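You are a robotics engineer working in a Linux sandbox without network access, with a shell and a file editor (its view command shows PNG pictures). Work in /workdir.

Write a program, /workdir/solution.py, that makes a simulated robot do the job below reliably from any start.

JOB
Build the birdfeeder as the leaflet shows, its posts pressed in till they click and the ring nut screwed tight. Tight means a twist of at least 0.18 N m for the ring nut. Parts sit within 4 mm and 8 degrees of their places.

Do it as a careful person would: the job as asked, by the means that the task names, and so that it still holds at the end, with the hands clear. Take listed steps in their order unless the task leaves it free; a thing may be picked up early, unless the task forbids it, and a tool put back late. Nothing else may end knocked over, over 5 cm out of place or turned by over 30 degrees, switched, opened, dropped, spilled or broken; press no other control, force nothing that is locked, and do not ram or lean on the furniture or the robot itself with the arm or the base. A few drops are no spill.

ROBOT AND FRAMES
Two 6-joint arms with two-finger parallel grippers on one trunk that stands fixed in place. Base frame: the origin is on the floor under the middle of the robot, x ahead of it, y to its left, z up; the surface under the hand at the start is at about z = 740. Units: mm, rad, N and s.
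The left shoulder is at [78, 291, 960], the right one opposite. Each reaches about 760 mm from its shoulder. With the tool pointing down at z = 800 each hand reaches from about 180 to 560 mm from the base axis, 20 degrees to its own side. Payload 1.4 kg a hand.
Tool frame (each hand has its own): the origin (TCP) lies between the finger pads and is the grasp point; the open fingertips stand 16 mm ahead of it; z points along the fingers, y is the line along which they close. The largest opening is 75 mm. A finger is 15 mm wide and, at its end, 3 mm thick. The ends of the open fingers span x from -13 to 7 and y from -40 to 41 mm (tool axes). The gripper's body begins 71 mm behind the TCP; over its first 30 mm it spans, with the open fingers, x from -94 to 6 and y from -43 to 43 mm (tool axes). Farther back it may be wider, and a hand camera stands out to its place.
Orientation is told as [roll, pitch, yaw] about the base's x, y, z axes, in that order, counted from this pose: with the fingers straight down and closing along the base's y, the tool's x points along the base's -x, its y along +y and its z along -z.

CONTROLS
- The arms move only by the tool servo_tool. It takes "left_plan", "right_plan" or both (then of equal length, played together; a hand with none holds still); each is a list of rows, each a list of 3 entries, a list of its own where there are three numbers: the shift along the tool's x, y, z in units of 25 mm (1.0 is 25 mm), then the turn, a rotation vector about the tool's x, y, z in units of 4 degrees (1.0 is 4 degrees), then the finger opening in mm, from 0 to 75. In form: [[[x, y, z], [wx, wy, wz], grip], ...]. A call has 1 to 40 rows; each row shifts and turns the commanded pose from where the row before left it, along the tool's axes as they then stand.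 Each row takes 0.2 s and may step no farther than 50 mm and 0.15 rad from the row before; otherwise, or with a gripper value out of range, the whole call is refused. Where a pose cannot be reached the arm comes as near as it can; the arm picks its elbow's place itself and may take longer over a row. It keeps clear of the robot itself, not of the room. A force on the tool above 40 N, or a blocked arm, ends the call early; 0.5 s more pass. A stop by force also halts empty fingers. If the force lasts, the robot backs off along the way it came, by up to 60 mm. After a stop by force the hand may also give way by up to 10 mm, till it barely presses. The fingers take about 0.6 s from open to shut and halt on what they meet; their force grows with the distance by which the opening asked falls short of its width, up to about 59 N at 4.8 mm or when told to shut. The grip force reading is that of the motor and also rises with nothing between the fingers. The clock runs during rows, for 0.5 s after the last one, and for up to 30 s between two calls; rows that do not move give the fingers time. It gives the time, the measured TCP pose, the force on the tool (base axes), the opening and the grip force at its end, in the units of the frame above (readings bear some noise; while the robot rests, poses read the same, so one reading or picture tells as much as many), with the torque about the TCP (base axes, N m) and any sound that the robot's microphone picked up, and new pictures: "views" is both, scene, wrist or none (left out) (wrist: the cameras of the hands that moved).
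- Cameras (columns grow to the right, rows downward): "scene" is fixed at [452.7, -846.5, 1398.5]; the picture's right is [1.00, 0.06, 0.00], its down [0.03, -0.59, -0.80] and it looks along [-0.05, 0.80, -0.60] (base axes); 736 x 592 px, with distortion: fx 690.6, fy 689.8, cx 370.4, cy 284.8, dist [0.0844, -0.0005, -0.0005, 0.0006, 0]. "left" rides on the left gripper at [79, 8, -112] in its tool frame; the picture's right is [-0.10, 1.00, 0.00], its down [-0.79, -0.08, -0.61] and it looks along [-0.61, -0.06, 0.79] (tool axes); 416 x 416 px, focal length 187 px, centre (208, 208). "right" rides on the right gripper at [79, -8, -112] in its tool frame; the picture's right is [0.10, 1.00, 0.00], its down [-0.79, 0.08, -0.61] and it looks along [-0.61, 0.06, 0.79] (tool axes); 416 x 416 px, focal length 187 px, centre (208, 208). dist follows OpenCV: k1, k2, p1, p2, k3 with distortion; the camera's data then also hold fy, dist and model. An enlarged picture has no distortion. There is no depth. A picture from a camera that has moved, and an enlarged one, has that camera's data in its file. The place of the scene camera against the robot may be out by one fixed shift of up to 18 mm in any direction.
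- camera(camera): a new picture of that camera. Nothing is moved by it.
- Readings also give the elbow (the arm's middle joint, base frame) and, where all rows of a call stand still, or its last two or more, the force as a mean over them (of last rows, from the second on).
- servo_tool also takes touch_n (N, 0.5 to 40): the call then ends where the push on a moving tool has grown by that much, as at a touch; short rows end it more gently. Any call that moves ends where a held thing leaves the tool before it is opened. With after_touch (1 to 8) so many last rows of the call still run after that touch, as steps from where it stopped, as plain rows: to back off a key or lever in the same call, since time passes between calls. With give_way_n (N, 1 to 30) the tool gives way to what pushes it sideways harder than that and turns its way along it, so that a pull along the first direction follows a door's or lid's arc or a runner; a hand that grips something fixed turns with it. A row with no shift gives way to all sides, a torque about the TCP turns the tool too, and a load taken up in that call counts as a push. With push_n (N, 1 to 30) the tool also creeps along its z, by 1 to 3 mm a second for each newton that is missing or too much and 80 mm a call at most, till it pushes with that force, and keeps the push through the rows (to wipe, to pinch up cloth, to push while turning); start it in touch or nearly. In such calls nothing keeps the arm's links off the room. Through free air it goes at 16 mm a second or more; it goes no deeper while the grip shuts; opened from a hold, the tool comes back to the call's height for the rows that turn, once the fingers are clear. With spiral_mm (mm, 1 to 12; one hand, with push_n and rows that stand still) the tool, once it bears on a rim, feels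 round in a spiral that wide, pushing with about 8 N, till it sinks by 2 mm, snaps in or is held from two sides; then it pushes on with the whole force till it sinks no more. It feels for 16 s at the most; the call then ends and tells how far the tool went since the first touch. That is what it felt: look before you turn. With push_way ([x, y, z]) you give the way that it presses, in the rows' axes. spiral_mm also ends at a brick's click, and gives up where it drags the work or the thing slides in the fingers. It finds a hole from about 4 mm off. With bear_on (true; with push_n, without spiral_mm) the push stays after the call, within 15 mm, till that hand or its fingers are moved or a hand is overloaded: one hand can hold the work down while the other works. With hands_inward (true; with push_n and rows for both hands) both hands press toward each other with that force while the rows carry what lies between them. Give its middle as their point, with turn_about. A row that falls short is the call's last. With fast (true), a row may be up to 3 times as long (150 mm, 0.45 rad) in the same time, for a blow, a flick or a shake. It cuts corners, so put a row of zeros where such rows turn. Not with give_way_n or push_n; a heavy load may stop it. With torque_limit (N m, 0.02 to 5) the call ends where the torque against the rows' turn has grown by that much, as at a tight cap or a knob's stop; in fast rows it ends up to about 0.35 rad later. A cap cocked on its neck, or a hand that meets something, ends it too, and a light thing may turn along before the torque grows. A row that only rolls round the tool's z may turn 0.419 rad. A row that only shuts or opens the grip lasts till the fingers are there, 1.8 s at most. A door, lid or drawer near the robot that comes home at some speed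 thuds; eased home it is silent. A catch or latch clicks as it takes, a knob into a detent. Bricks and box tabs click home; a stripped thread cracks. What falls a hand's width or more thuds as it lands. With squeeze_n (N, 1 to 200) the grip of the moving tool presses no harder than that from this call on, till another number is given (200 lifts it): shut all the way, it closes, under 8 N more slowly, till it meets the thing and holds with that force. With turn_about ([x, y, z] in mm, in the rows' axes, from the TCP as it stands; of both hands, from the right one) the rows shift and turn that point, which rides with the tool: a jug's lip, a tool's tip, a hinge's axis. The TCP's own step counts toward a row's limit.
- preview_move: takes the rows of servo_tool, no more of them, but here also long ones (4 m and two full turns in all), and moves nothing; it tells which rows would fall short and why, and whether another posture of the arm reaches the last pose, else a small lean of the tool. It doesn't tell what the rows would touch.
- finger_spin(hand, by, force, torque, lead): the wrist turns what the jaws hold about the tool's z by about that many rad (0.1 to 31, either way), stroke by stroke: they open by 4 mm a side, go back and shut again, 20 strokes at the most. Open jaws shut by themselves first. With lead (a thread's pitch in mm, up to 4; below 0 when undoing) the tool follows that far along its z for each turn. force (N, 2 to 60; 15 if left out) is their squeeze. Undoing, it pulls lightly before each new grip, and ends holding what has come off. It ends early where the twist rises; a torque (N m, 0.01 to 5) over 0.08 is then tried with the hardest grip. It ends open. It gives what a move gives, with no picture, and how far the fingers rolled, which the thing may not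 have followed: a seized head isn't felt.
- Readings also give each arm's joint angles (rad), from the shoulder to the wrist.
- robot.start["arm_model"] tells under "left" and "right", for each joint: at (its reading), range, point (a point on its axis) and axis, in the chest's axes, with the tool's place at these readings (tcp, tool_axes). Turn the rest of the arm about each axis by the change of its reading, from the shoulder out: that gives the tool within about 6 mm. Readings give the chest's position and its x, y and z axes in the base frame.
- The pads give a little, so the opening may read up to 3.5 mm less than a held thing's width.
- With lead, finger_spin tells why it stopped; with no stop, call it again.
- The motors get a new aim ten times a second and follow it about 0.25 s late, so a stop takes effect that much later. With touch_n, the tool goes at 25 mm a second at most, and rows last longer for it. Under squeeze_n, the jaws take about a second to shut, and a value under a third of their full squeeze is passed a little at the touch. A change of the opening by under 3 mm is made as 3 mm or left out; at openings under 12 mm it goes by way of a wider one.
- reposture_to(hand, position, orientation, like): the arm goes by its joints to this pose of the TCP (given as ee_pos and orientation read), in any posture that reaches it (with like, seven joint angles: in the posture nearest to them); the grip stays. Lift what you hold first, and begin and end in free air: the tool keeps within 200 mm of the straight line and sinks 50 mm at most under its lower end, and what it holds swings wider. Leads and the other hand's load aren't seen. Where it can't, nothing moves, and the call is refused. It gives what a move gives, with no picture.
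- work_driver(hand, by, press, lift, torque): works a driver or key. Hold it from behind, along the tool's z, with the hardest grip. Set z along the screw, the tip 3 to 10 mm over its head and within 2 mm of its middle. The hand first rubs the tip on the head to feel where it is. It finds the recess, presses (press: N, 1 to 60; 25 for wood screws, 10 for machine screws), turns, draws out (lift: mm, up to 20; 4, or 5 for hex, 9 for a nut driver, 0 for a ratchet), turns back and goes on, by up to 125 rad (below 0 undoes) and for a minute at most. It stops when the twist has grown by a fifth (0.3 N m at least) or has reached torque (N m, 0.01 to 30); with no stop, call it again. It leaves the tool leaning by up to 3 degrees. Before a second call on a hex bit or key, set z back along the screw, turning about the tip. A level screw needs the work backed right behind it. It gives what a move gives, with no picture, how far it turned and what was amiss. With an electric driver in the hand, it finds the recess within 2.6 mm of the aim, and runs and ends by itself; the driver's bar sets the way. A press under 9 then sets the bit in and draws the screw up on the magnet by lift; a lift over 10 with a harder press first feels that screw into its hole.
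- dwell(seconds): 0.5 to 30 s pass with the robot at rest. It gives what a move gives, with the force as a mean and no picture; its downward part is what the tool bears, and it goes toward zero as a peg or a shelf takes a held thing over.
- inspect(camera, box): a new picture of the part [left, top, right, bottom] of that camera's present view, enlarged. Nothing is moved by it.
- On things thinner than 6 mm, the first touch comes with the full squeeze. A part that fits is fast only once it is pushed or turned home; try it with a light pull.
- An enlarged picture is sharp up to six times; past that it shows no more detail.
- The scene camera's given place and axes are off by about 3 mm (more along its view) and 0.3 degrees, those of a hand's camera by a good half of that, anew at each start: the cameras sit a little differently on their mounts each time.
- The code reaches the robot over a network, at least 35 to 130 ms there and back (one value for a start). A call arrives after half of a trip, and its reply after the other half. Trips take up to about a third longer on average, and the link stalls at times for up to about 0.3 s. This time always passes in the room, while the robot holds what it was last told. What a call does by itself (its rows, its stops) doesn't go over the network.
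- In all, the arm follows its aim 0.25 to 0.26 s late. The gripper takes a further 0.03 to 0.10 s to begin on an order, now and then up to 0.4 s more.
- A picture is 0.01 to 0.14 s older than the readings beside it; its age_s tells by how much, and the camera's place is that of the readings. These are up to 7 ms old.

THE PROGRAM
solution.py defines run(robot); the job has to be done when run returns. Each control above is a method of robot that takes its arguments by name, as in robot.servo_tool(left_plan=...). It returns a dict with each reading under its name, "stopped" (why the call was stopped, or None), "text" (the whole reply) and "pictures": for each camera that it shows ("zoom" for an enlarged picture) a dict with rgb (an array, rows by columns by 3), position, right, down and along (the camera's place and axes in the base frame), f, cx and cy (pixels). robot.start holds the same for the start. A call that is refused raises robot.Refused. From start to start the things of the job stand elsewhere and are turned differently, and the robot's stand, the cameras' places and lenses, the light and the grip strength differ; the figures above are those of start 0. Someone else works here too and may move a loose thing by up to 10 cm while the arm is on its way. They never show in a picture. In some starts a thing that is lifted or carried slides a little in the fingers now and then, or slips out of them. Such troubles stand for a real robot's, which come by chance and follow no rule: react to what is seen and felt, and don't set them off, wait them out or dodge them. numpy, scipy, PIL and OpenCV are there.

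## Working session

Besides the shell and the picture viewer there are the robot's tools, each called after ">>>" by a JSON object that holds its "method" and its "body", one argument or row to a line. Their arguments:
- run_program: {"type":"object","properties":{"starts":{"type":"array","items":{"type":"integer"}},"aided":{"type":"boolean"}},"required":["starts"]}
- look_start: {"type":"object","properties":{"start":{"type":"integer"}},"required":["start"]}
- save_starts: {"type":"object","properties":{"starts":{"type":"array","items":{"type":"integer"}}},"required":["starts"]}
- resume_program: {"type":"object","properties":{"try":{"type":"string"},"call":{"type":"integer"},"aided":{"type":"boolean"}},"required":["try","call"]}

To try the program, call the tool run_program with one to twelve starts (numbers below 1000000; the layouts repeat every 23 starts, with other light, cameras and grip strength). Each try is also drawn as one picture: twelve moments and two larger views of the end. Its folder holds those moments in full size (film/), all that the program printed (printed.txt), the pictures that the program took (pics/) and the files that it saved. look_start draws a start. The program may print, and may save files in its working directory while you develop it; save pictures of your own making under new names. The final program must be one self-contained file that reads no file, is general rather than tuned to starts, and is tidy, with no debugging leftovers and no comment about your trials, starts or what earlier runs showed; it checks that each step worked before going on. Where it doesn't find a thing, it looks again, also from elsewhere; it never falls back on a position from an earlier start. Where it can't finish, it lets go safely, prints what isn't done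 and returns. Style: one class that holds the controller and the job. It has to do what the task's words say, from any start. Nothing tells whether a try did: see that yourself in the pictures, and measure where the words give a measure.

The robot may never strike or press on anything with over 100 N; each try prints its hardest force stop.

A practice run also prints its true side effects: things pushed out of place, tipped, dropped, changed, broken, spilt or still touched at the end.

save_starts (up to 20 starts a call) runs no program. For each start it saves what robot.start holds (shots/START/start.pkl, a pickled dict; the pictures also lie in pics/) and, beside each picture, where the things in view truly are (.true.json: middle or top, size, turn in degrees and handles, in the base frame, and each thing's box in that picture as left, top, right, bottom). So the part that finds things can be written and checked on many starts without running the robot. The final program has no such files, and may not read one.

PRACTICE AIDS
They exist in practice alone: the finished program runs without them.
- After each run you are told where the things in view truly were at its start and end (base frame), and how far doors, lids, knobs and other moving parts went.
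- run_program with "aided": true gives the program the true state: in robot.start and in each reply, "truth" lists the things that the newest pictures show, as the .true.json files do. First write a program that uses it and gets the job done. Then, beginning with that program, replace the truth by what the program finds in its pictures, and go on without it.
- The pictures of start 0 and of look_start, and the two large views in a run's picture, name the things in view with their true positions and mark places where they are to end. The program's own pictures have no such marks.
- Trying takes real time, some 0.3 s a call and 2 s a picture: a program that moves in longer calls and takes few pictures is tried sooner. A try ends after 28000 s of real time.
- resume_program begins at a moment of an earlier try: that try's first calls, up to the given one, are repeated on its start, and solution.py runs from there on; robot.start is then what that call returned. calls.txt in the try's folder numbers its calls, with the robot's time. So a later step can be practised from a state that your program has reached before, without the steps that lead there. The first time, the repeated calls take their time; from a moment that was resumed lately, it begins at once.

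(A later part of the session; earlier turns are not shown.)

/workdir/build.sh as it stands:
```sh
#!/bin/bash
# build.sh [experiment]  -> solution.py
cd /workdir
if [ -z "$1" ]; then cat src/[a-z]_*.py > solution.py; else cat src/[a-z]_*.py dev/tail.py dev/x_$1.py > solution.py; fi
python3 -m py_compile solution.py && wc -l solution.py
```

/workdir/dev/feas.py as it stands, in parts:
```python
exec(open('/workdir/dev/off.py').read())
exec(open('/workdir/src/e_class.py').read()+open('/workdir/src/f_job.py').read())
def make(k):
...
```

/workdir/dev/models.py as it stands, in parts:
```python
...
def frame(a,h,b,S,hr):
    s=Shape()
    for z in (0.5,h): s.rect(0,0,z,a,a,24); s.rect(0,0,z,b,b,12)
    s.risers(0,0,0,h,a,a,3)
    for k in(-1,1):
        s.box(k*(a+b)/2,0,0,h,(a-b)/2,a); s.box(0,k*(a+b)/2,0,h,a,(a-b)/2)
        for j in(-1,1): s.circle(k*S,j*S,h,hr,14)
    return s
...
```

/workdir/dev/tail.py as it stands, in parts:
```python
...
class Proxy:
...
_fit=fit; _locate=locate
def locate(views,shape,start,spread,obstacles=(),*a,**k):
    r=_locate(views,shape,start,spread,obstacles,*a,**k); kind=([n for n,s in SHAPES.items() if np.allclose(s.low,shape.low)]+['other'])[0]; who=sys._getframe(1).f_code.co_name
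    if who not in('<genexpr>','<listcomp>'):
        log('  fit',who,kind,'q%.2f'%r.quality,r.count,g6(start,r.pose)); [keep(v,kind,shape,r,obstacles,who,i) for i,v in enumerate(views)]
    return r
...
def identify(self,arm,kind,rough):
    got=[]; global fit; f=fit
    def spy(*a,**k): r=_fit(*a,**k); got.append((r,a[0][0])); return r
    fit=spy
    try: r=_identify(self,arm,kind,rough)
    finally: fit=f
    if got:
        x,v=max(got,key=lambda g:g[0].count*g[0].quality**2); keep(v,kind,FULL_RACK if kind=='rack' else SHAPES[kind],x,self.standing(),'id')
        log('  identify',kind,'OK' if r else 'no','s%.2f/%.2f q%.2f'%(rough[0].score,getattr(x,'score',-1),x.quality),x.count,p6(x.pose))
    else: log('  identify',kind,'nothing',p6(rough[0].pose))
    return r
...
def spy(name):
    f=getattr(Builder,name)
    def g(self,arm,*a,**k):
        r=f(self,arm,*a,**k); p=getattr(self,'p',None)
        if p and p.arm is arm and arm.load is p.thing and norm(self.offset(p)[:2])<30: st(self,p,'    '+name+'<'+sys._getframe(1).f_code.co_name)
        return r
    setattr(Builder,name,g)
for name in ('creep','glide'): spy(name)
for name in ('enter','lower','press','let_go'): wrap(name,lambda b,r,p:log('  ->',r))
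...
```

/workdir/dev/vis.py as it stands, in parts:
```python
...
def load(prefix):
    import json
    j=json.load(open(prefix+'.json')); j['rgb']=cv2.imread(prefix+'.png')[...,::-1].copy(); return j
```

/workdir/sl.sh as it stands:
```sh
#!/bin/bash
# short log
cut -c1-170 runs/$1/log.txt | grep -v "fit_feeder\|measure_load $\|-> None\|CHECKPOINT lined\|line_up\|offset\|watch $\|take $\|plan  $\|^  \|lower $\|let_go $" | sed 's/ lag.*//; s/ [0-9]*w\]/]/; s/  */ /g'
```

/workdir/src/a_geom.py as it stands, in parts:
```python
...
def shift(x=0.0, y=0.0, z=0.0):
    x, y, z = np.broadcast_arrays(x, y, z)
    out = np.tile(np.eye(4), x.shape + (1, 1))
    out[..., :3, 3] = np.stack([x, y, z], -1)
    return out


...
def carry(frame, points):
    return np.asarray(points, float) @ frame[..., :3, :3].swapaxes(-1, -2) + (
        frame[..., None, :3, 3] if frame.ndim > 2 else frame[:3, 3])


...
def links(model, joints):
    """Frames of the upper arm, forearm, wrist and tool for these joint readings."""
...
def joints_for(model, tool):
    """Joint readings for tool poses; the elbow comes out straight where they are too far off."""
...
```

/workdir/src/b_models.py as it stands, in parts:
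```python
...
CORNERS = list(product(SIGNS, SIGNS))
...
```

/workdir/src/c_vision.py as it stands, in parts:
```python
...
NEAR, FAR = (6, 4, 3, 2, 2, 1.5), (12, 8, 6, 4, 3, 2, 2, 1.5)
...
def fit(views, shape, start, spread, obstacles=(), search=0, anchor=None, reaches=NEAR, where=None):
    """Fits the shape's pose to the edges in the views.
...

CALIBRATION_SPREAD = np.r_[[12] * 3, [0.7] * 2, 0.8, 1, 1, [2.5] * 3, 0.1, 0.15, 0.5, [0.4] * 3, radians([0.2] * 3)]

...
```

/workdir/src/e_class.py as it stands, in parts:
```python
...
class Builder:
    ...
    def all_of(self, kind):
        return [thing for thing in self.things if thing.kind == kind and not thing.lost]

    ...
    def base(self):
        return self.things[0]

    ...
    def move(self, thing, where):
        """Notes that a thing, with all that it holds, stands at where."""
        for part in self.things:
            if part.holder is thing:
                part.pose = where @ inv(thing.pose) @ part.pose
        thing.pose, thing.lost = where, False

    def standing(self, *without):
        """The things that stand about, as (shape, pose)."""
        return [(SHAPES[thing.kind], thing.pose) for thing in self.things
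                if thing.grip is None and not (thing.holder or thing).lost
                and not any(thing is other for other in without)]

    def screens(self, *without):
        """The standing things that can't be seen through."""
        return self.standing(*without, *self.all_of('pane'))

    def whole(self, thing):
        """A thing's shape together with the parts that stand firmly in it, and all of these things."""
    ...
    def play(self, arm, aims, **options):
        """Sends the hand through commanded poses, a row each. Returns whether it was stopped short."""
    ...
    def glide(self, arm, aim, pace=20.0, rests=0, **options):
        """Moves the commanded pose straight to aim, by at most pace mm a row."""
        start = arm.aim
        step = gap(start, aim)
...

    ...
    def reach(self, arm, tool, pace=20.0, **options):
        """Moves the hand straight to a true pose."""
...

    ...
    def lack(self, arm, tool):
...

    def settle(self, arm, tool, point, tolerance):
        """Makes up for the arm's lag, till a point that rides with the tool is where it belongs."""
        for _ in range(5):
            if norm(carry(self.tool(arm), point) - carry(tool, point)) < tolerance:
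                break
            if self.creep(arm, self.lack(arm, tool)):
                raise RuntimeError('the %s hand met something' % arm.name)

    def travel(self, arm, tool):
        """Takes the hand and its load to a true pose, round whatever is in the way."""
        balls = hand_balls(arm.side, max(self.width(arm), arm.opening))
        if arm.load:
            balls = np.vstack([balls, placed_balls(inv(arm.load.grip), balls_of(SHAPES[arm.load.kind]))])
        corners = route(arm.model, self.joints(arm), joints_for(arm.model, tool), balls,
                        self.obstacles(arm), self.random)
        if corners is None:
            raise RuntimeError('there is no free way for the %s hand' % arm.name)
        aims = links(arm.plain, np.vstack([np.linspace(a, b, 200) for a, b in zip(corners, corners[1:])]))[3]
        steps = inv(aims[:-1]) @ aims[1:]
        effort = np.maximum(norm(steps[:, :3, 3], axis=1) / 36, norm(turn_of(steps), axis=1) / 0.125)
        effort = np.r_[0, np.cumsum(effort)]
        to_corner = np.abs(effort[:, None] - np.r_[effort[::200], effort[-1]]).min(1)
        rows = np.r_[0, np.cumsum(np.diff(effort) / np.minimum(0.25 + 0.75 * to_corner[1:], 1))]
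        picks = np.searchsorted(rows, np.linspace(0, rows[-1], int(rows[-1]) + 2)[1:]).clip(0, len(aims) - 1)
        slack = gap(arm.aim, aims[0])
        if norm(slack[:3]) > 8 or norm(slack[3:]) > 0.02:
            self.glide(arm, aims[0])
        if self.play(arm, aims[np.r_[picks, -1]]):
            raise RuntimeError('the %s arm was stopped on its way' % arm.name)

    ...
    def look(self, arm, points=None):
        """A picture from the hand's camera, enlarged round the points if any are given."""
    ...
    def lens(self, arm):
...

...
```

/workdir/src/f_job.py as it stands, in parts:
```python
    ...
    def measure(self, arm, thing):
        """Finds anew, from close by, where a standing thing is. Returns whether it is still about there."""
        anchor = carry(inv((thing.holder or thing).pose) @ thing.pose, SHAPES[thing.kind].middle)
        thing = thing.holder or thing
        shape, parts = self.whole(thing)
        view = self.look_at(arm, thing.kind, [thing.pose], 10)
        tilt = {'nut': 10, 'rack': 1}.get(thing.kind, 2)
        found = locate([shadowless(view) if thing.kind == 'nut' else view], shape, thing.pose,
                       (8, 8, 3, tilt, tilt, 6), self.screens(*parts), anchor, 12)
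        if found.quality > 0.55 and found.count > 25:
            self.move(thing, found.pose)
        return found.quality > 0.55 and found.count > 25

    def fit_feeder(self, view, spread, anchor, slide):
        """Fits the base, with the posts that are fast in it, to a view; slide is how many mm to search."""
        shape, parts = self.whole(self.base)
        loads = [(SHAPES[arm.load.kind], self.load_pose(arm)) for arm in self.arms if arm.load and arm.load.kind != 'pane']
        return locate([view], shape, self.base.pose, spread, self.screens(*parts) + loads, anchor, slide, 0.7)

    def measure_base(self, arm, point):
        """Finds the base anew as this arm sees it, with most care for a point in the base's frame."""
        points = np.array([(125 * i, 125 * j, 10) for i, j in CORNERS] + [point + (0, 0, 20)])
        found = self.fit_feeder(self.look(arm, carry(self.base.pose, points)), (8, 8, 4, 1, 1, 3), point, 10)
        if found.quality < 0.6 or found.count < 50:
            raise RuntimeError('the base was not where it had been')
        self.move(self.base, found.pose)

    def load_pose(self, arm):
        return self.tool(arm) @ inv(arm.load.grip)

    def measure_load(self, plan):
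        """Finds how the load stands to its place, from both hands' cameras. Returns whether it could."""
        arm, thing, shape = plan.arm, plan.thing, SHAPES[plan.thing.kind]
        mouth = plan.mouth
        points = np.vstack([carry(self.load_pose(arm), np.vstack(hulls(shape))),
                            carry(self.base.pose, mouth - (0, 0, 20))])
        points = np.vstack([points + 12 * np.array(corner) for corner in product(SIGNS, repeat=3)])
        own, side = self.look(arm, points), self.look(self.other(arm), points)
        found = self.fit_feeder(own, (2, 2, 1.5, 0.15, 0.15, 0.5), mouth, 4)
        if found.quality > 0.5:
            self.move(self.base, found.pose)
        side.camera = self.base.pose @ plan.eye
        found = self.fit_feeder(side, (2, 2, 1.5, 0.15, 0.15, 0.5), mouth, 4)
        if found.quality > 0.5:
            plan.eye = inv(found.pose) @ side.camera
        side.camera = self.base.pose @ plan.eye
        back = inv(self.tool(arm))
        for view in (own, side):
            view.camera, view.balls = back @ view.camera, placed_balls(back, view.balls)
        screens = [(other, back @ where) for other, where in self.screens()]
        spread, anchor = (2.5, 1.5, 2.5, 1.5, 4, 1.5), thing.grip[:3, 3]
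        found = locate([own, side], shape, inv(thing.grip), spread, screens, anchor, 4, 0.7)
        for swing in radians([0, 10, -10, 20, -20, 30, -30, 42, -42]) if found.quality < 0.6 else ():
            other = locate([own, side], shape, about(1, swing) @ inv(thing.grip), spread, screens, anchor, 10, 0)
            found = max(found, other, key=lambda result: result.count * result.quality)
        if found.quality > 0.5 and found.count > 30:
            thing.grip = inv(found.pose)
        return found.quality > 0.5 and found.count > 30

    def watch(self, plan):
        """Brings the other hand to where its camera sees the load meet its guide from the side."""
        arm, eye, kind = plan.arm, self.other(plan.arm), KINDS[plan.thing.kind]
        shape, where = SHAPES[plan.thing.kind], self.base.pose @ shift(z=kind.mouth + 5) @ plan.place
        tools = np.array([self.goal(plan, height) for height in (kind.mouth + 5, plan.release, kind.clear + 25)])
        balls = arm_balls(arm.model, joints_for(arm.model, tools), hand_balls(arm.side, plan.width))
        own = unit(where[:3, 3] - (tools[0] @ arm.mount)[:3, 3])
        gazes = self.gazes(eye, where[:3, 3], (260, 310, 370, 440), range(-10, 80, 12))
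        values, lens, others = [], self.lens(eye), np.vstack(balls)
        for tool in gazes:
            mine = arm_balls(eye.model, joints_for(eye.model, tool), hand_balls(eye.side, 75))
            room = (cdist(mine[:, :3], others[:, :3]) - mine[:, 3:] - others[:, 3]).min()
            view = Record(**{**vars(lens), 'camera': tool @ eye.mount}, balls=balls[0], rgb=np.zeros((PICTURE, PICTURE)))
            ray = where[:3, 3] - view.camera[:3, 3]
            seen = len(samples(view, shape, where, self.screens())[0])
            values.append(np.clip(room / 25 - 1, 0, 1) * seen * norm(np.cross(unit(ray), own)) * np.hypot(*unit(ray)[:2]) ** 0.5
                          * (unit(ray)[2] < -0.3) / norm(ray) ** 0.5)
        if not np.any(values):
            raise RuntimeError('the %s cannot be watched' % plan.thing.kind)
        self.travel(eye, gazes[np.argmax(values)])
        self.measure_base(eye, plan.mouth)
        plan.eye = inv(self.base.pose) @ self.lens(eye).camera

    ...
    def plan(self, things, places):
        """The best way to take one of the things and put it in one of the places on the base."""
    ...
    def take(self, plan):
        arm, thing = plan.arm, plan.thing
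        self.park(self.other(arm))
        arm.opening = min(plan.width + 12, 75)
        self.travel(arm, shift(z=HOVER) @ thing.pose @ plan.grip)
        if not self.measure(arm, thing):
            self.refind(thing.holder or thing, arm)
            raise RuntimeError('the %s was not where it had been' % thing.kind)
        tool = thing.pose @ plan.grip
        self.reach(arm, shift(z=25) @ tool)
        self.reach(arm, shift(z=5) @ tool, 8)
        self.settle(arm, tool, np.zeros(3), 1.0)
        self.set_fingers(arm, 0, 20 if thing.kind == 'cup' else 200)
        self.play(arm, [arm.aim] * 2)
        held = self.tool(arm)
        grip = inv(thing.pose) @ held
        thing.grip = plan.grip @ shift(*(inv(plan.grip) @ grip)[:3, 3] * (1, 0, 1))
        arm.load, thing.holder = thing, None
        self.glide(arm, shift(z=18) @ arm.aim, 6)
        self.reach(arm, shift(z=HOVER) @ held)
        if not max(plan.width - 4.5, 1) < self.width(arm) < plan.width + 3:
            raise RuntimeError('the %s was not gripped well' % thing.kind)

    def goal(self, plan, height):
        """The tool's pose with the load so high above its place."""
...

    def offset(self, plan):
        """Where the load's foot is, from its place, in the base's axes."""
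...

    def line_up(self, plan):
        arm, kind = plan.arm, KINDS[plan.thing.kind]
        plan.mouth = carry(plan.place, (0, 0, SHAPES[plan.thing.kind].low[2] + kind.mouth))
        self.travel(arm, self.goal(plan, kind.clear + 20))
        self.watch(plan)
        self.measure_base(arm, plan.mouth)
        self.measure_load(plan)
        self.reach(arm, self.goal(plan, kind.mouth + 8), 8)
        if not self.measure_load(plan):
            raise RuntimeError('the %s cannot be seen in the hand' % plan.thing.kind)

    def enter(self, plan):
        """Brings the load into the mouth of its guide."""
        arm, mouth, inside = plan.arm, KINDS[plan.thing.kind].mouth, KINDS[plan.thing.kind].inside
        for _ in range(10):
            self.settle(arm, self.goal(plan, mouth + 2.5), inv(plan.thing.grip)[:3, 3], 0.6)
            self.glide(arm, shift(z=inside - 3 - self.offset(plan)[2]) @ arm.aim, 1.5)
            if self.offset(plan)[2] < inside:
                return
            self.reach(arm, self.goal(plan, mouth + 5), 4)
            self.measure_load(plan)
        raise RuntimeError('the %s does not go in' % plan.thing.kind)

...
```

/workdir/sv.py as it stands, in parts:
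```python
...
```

```bash
cd /workdir && cat runs/028_start0/log.txt runs/028_start2/log.txt | sed 's/^[^]]*\] //; s/  */ /g' | head -50
```

```text
l 520 15 xy [0.3 0.3 0.5 1.3 0.6 0.5] z [-0.6 -0.1 0. 0.9 0. -0.5] drift [ 0.1 0. -5.7]
l 520 8 xy [1. 1.1 0.6 1.2 1. 0.7] z [ 1.1 1.6 -1.5 1.2 -0.4 0.4] drift [-0.8 0.5 -6.4]
l 520 25 xy [0.6 0.8 1.5 1.1 0.9 1. ] z [ 0.6 0. 0.5 -1.1 1.1 -1.3] drift [-0.1 -0.2 -5.2]
l 380 15 xy [0.5 0.6 0.8 0.7 0.2 0.2] z [-2.9 1.3 -0.5 0.6 -0.9 0.8] drift [-0.4 0.1 -4.5]
l 380 8 xy [0.7 1.3 0.6 0.4 0.6 1.1] z [ 1. -1.2 0.3 0.6 -0.2 0.7] drift [-0.4 -0.3 -5.4]
l 380 25 xy [0.8 0.3 0.7 0.8 0.8 0.8] z [-0.4 0.5 -0.2 0.7 -0.2 -0.1] drift [-0.1 -0.3 -5.5]
l 430 15 xy [0.2 1.7 0.1 1.4 1.1 0.3] z [-0.9 0.3 0.5 0.1 0.9 0. ] drift [-0.6 0.1 -5.9]
l 430 8 xy [0.6 0.7 1. 1. 0.2 1. ] z [-0.9 -0.4 -0.1 -2. 1.5 0.3] drift [ 0.1 0.4 -4.1]
l 430 25 xy [0.9 1.8 1.2 0.4 0.3 1.7] z [ 1.4 0.2 0.4 0.5 -1.2 2. ] drift [-0. -0.2 -5.7]
skip (350, 150, 990)
r 520 15 xy [0.7 0.8 1. 0.4 0.6 0.6] z [-2.7 -0.9 1.3 -1.1 0.1 -1.2] drift [ 0. 0.6 -4.6]
r 520 8 xy [0.4 0.6 0.6 1.4 1.1 0.8] z [ 0.8 0.2 -1.2 2.2 -1.2 1. ] drift [ 0.2 0. -5.7]
r 520 25 xy [1.6 1.1 0.5 0.8 0.8 0.6] z [ 0.5 -0.1 -1.6 1.1 0.7 -0.8] drift [-0.6 0.3 -4.8]
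r 380 15 xy [1. 0.6 0.7 0.9 0.8 0.5] z [-2. 0. 0.7 1.2 -0.1 -0.2] drift [ 0.3 0.6 -4.8]
r 380 8 xy [0.3 1.1 0.5 1.2 0.9 1.8] z [-1.8 0.8 0.4 -0.5 -0.2 2. ] drift [ 0. -0.2 -5.6]
r 380 25 xy [0.7 0.9 1.5 0.5 0.5 0.6] z [ 0.4 0.3 -1.3 0.2 -0.6 0.4] drift [-0.8 0.5 -4.2]
r 430 15 xy [0.6 0.6 0.8 0.2 1. 0.8] z [ 3.1 -1.1 0.5 0.1 -1.6 1.5] drift [ 0.8 0.5 -5.1]
r 430 8 xy [1. 1.4 0.5 1.5 0.5 0.6] z [ 0.9 0.3 0.9 -0.5 -0.4 0.5] drift [ 0.2 -0.2 -5.5]
r 430 25 xy [0.2 0.7 0.9 0.8 0.9 0.8] z [ 2.7 0.9 -1. 0.1 0.4 -0.3] drift [ 0.4 0.3 -5.3]
skip (350, -150, 990)
l 520 15 xy [0.8 0.4 0.9 0.8 1.2 0.4] z [-1.1 1. -1.1 1.2 -0.1 0.2] drift [ 0.4 -0. -4.7]
l 520 8 xy [0.4 0.4 0.3 0.7 0.5 0.7] z [ 0. 0.7 -1. 1.6 -1.3 0.1] drift [-0. 0.4 -5. ]
l 520 25 xy [0.7 2. 0.6 2.1 1. 0.6] z [ 0.6 0.5 0.8 -1.8 0.1 -0.3] drift [ 0.3 -0.2 -4.1]
l 380 15 xy [1.5 0.9 0.7 0.2 0.4 1.1] z [-1.8 0.5 0. 0.7 -1. -0.6] drift [ 0.6 0. -4.8]
l 380 8 xy [0.2 0.8 0.6 1.9 0.1 0.6] z [ 1.1 -1.5 1. -0.9 0.5 0.4] drift [-0.7 -0.8 -5.1]
l 380 25 xy [0.4 0.6 1.8 0.4 0.4 0.9] z [-0.7 0.6 0.4 0.6 -1.1 0.5] drift [ 0.6 -0.6 -5.1]
l 430 15 xy [2.2 1.3 0.3 0.4 1.6 2.7] z [ 1.1 -1.1 -0.1 -0.1 0.9 -1.6] drift [-0.8 -0.7 -5.3]
l 430 8 xy [0.7 1.3 1.8 1. 0.3 1.3] z [ 0.1 0.2 -0.7 1.1 -0.4 -1.8] drift [ 0.2 -0.3 -4.1]
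l 430 25 xy [0.6 0.6 1.9 2.4 1.2 0.6] z [ 2.6 -0.7 -0.5 0.6 1.3 -0.1] drift [ 0.4 -0.2 -4.6]
skip (350, 150, 990)
r 520 15 xy [0.9 1.1 0.5 1. 0.4 0.6] z [-2.7 -1.3 -0.3 0. 0.5 0.5] drift [ 0.4 -0.7 -5. ]
r 520 8 xy [0.5 0.9 0.8 0.7 0.6 1. ] z [-0.6 0.5 -0.3 0. 1.5 -1.5] drift [ 0.2 -0.5 -4.3]
r 520 25 xy [1.3 1.3 0.9 1.7 1.2 1.5] z [ 0.5 -1.2 0. 2.1 -1.1 -1.4] drift [-0.2 0.3 -3.7]
r 380 15 xy [1.3 0.9 0.7 0.5 0.9 0.7] z [-0.3 0.4 0. 0.2 -0.4 0.2] drift [ 0.2 -0.5 -4.8]
r 380 8 xy [0.5 0.7 0.7 0.1 0.6 0.4] z [-2. 0.5 0. -0.4 -0.5 1. ] drift [ 0. -0.2 -5.7]
r 380 25 xy [0.5 0.8 1.2 0.7 1.1 1.3] z [0.8 0.1 0. 0.1 0.1 0.7] drift [ 0.3 0.9 -5.2]
r 430 15 xy [1.2 0.5 1. 0.1 0.6 0.3] z [ 2.1 0.8 -0.7 0. 0.2 -0.2] drift [-0.8 0.5 -4.9]
r 430 8 xy [0.6 0.9 0.7 0.6 0.4 1.2] z [ 1.1 0.2 0. 0.4 -0.1 0.6] drift [ 0.3 0.2 -5.6]
r 430 25 xy [0.1 0.9 0.9 1.3 1.2 0.6] z [ 2.6 0.9 -0.9 -0.5 1.1 0.5] drift [-0.5 -0.5 -5.8]
skip (350, -150, 990)
```

```bash
cd /workdir && python3 sv.py '027_start0/v/0539*' '027_start0/v/0538*'; grep "^\[53[89]" runs/027_start0/log.txt | head -3 | cut -c1-150
```

```text
[538 815s 115w]   fit fit_feeder base q0.66 658 [-6.42  0.51  0.64  0.11 -0.12  0.87]
[538 815s 115w]   eye [-138.76 -240.04  157.78] 58/49/0
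[539 815s 118w]   fit fit_feeder base q0.37 130 [ 8.58  0.33  1.09 -0.83  1.05 -0.69]
```

View /workdir/pics/a.png

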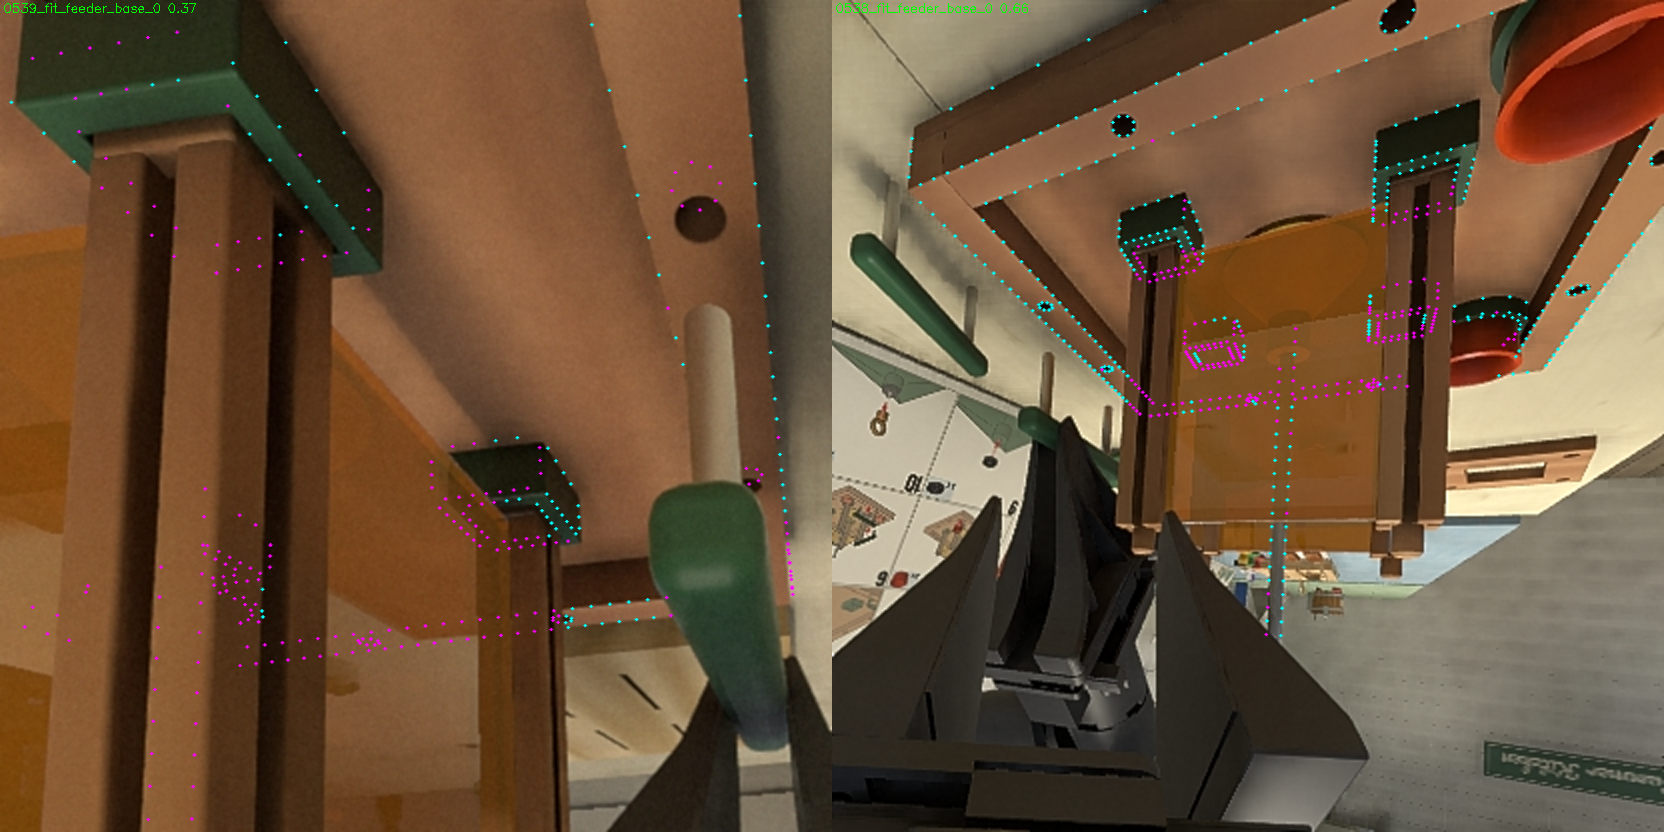

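```bash
cd /workdir && python3 - <<'E'
def sub(f,a,b):
    s=open(f).read(); assert a in s,(f,a); open(f,'w').write(s.replace(a,b,1))
s=open('src/c_vision.py').read(); a=s.index('def locate('); b=s.index('CALIBRATION_SPREAD =')
s=s[:a]+'''def locate(views, shape, start, spread, obstacles, anchor, slide, enough=0.8, plane=(0, 1)):
    """Fits from beginnings up to slide mm off along two outer axes, till a fit is good enough."""
    scale = views[0].f / norm(views[0].camera[:3, 3] - carry(start, anchor))
    best = fit(views, shape, start, spread, obstacles, slide * scale, anchor, FAR)
    count = int(np.clip((slide * scale / 9) ** 2, 4, 36))
    for k in range(count):
        if best.quality > enough:
            break
        step = np.zeros(3)
        step[list(plane)] = np.array([cos(2.4 * k), sin(2.4 * k)]) * slide * np.sqrt(k / count)
        found = fit(views, shape, start, spread, obstacles, min(3 * scale, 12), anchor, FAR, shift(*step) @ start)
        best = max(best, found, key=lambda result: result.count * result.quality)
    return best


'''+s[b:]
open('src/c_vision.py','w').write(s)
sub('src/e_class.py','''    def screens(self, *without):
        """The standing things that can't be seen through."""
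        return self.standing(*without, *self.all_of('pane'))

''','')
s=open('src/e_class.py').read(); a=s.index('    def settle('); b=s.index('    def travel(')
s=s[:a]+'''    def step(self, arm, tool, rise=0.0, gain=1.0):
        """Moves briskly to a true pose, making up for the arm's lag. The joints stick least if the
        hand is on its way down already, or else rises first."""
        aim = links(arm.plain, joints_for(arm.plain, arm.aim) + gain * self.lack(arm, tool))[3]
        if self.play(arm, [shift(z=height) @ aim for height in ((rise, rise, rise / 2, 0) if rise else (0,))]):
            raise RuntimeError('the %s hand met something' % arm.name)

'''+s[b:]
open('src/e_class.py','w').write(s)
s=open('src/f_job.py').read().replace('self.screens(','self.standing(').replace(" and arm.load.kind != 'pane'","")
s=s.replace('''        self.reach(arm, shift(z=25) @ tool)
        self.reach(arm, shift(z=5) @ tool, 8)
        self.settle(arm, tool, np.zeros(3), 1.0)
''','''        self.reach(arm, shift(z=18) @ tool, 12)
        self.step(arm, shift(z=8) @ tool)
        self.step(arm, tool)
''').replace("20 if thing.kind == 'cup'","12 if thing.kind == 'cup'")
s=s.replace("anchor, slide, 0.7)","anchor, slide)").replace("anchor, 4, 0.7)","anchor, 5, 0.7, (0, 2))").replace("anchor, 10, 0)","anchor, 10, 0, (0, 2))")
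a=s.index('    def measure_base('); b=s.index('    def load_pose(')
s=s[:a]+'''    def base_seen(self, arm, point):
        """Where this arm's camera has the base, with most care for a point in the base's frame."""
        points = np.array([(125 * i, 125 * j, 10) for i, j in CORNERS] + [point + (0, 0, 20)])
        found = self.fit_feeder(self.look(arm, carry(self.base.pose, points)), (10, 10, 4, 1, 1, 3), point, 18)
        if found.quality < 0.6 or found.count < 50:
            raise RuntimeError('the base was not where it had been')
        return found.pose

'''+s[b:]
s=s.replace('''        self.measure_base(eye, plan.mouth)
        plan.eye = inv(self.base.pose) @ self.lens(eye).camera''','''        plan.eye = inv(self.base_seen(eye, plan.mouth)) @ self.lens(eye).camera''')
s=s.replace('''        self.watch(plan)
        self.measure_base(arm, plan.mouth)
''','''        self.move(self.base, self.base_seen(arm, plan.mouth))
        self.watch(plan)
''')
a=s.index('        for _ in range(10):\n            self.settle'); b=s.index("        raise RuntimeError('the %s does not go in'")
s=s[:a]+'''        self.step(arm, self.goal(plan, mouth + 2.5))
        for attempt in range(24):
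            self.measure_load(plan)
            if norm(self.offset(plan)[:2]) < 0.8 + 0.1 * attempt:
                self.glide(arm, shift(z=inside - 2.5 - self.offset(plan)[2]) @ arm.aim, 5, touch_n=8)
                if self.offset(plan)[2] < inside:
                    return
                self.reach(arm, self.goal(plan, mouth + 12))
                self.reach(arm, self.goal(plan, mouth + 3), 5)
            else:
                self.step(arm, self.goal(plan, mouth + 2.5), 12, 0.8)
'''+s[b:]
open('src/f_job.py','w').write(s)
sub('dev/tail.py',"for name in ('creep','glide'): spy(name)","for name in ('creep','glide','step'): spy(name)")
E
./build.sh job
```

```text
1581 solution.py
```

>>> {"method": "resume_program", "body": {
  "try": "022_start0",
  "call": 469
}}

```text
start 0: the program ran to its end; ended at 777 s after 51 calls; force stops 0; side effects: birds cup is still touched; picture: runs/029_start0/film.png
truly, at the start (base frame, mm): birdfeeder base middle [435.0, 100.0, 851.0], turned -90.0 degrees; seed cone middle [310.0, 356.0, 761.0], turned 91.0 degrees; amber pane middle [468.0, -137.0, 798.0], turned -91.0 degrees; bird perch middle [251.0, -178.0, 761.0], turned -146.0 degrees; amber pane middle [467.0, -261.0, 798.0], turned -91.0 degrees; bird perch middle [589.0, 35.0, 761.0], turned -104.0 degrees; amber pane middle [416.0, -137.0, 798.0], turned -91.0 degrees; bird perch middle [252.0, 0.0, 761.0], turned -43.0 degrees; amber pane middle [415.0, -261.0, 798.0], turned -91.0 degrees; bird perch middle [654.0, -365.0, 761.0], turned -112.0 degrees; jelly cup middle [609.0, 178.0, 753.0], turned 144.0 degrees; jelly cup middle [259.0, 202.0, 753.0], turned -123.0 degrees; top frame middle [291.0, 491.0, 746.0], turned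 -169.0 degrees; birdfeeder roof middle [606.0, 424.0, 773.0], turned -77.0 degrees; roof washer middle [252.0, 98.0, 742.0], turned 177.0 degrees; corner post middle [526.0, -95.0, 812.0], turned -91.0 degrees
truly, at the end (base frame, mm): birdfeeder base middle [437.0, 102.0, 851.0], turned -90.0 degrees; seed cone middle [437.0, 102.0, 769.0], turned 166.0 degrees; amber pane middle [438.0, 147.0, 818.0], turned 0.0 degrees; bird perch middle [251.0, -178.0, 761.0], turned -146.0 degrees; amber pane middle [392.0, 103.0, 818.0], turned -90.0 degrees; bird perch middle [589.0, 35.0, 761.0], turned -104.0 degrees; amber pane middle [482.0, 102.0, 818.0], turned -91.0 degrees; bird perch middle [252.0, 0.0, 761.0], turned -43.0 degrees; amber pane middle [437.0, 58.0, 818.0], turned 179.0 degrees; bird perch middle [654.0, -365.0, 761.0], turned -112.0 degrees; jelly cup middle [361.0, 185.0, 773.0], turned 97.0 degrees; jelly cup middle [358.0, 25.0, 761.0], turned -172.0 degrees; top frame middle [291.0, 491.0, 746.0], turned -169.0 degrees; birdfeeder roof middle [606.0, 424.0, 773.0], turned -77.0 degrees; roof washer middle [252.0, 98.0, 742.0], turned 177.0 degrees; corner post middle [483.0, 147.0, 816.0], turned 180.0 degrees
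EXC
```

```bash
cd /workdir && ./sl.sh 029_start0 | head -70; tail -3 runs/029_start0/log.txt; grep fit_feeder runs/029_start0/log.txt | cut -c1-100 | tail -9
```

```text
[469 707s] resumed 022_start0 469 706.5 [array([0., 0., 0.]), array([ 0.6, -0.3, 0.3])]
[469 707s] plan right v11.7 [265.28 200.17] 91/55/0 -> [ 79. -79.] 45/55/0 rel 0.0 grip [-0. -6.61 34.9 ]
[472 713s] fit measure cup q0.65 66 [-8.67 2.4 3.46 0.66 -0.18 -0.07]
[479 723s] held 36.1 [ 0.55 0. -0.68 -0. 0. -0. ]
[483 731s] eye [-133.98 251.11 144.49] -62/49/0
[485 731s] fit measure_load cup q0.79 114 [-1.32 -0.38 1.21 -0.36 0.52 0.68]
[485 731s] seen True [-5.85 -0.67 37.9 ] rot [0.84 1.53 0.22] F [0.3, 0.2, 1.4]
[486 734s] glide<reach [-0.84 -1.86 15.67] rot [-0.05 0.39 0.28] F [-0.7, -0.8, 2.4]
[488 734s] fit measure_load cup q0.77 110 [-0.04 -0.02 0.01 -0.07 -0.01 0.12]
[488 734s] seen True [-0.36 -0.19 16.03] rot [ 0.07 0.49 -0.01] F [-0.7, -0.8, 2.4]
[488 734s] enter 
[489 735s] step<enter [-0.04 -0.44 10.14] rot [ 0.05 -0.15 -0.46] F [1.3, -0.4, 2.4]
[491 735s] fit measure_load cup q0.73 88 [ 0.18 -0.02 -0.29 0.03 0.02 -0.04]
[491 735s] seen True [ 0.06 -0.08 10.12] rot [ 0. -0.07 -0.36] F [1.3, -0.4, 2.4]
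[492 738s] glide<enter [ 0.57 -0.38 1.21] rot [ 0.03 -0.11 -0.33] F [0.4, -0.7, 2.0]
[493 738s] reply {'stopped': "stopped in row 1 (right hand): the force on the tool changed by as much as was asked; the commanded pose now lies on the row's line, 
[493 739s] glide<reach [-0.71 0.62 -0.35] rot [ 0.18 -0.28 -0.21] F [-1.2, -2.1, 2.0]
[496 742s] glide<reach [ 0.59 -1.17 34.23] rot [-0.09 -0.06 -0.2 ] F [-0.2, 0.1, -3.0]
[497 742s] CHECKPOINT placed cup
[497 742s] plan left v11.4 [617.82 173.91] -3/45/0 -> [-79. -79.] -44/44/0 rel 0.0 grip [-6.21 0. 36.3 ]
[500 751s] fit measure cup q0.75 75 [-1.94 4.8 0.93 0.34 0.13 -0. ]
[507 761s] held 36.3 [ 0.89 0. -0.53 -0. -0. 0. ]
[511 771s] eye [-175.96 -280.84 176.38] 57/49/0
[513 771s] fit measure_load cup q0.61 94 [-0.98 -0.3 -0.65 0.27 0.73 -0.26]
[513 771s] seen True [ -6.21 -11.87 29.97] rot [0.37 1.08 1.05] F [-1.5, 2.0, 1.1]
[514 774s] glide<reach [-3.98 -1.01 13.77] rot [-0.43 0.09 0.16] F [-2.6, -0.8, 4.1]
[516 774s] fit measure_load cup q0.71 102 [ 1.41 0.7 -2.69 -1.17 8.11 1.61]
[516 774s] seen True [-5.07 -2.65 14.73] rot [ 6.58 4.21 -0.55] F [-2.6, -0.8, 4.1]
[516 774s] enter 
[517 776s] step<enter [ 0.21 1.94 11.06] rot [ 0.38 -0.59 -0.32] F [-0.2, -0.9, 3.9]
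[519 776s] fit measure_load cup q0.68 65 [ 2.69 2.73 -6.11 -2.06 14.4 4.5 ]
[519 776s] seen True [-6.33 0.69 12.24] rot [14.04 5.81 -1.74] F [-0.2, -0.9, 3.9]
[520 776s] enter RAISED row 1 steps farther than a row can; nothing moved
[520 776s] Traceback (most recent call last):
RuntimeError: row 1 steps farther than a row can; nothing moved

[520 776s] CHECKPOINT exc
RuntimeError: row 1 steps farther than a row can; nothing moved

[520 776s 87w] CHECKPOINT exc
[491 735s 33w]   fit fit_feeder base q0.79 122 [-0.02  0.1   0.03 -0.01  0.05  0.07]
[509 766s 65w]   fit fit_feeder base q0.89 416 [ 8.12 -2.15  1.12  0.12 -0.09 -1.17]
[511 771s 72w]   fit fit_feeder base q0.87 733 [-6.09  3.61 -0.69  0.08  0.12  1.02]
[513 771s 74w]   fit fit_feeder base q0.95 267 [-0.1   0.06 -0.06  0.04  0.06 -0.01]
[513 771s 74w]   fit fit_feeder base q0.90 182 [-0.04  0.2   0.14  0.05 -0.04 -0.02]
[516 774s 79w]   fit fit_feeder base q0.86 171 [ 1.59  1.86 -0.69  0.11  0.04  0.33]
[516 774s 79w]   fit fit_feeder base q0.85 158 [-0.07 -0.26  0.06  0.02  0.02  0.01]
[519 776s 84w]   fit fit_feeder base q0.80 167 [-0.5   0.55 -0.53  0.05  0.04  0.09]
[519 776s 84w]   fit fit_feeder base q0.91 159 [ 0.19  0.47 -0.15 -0.04 -0.03 -0.04]
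```

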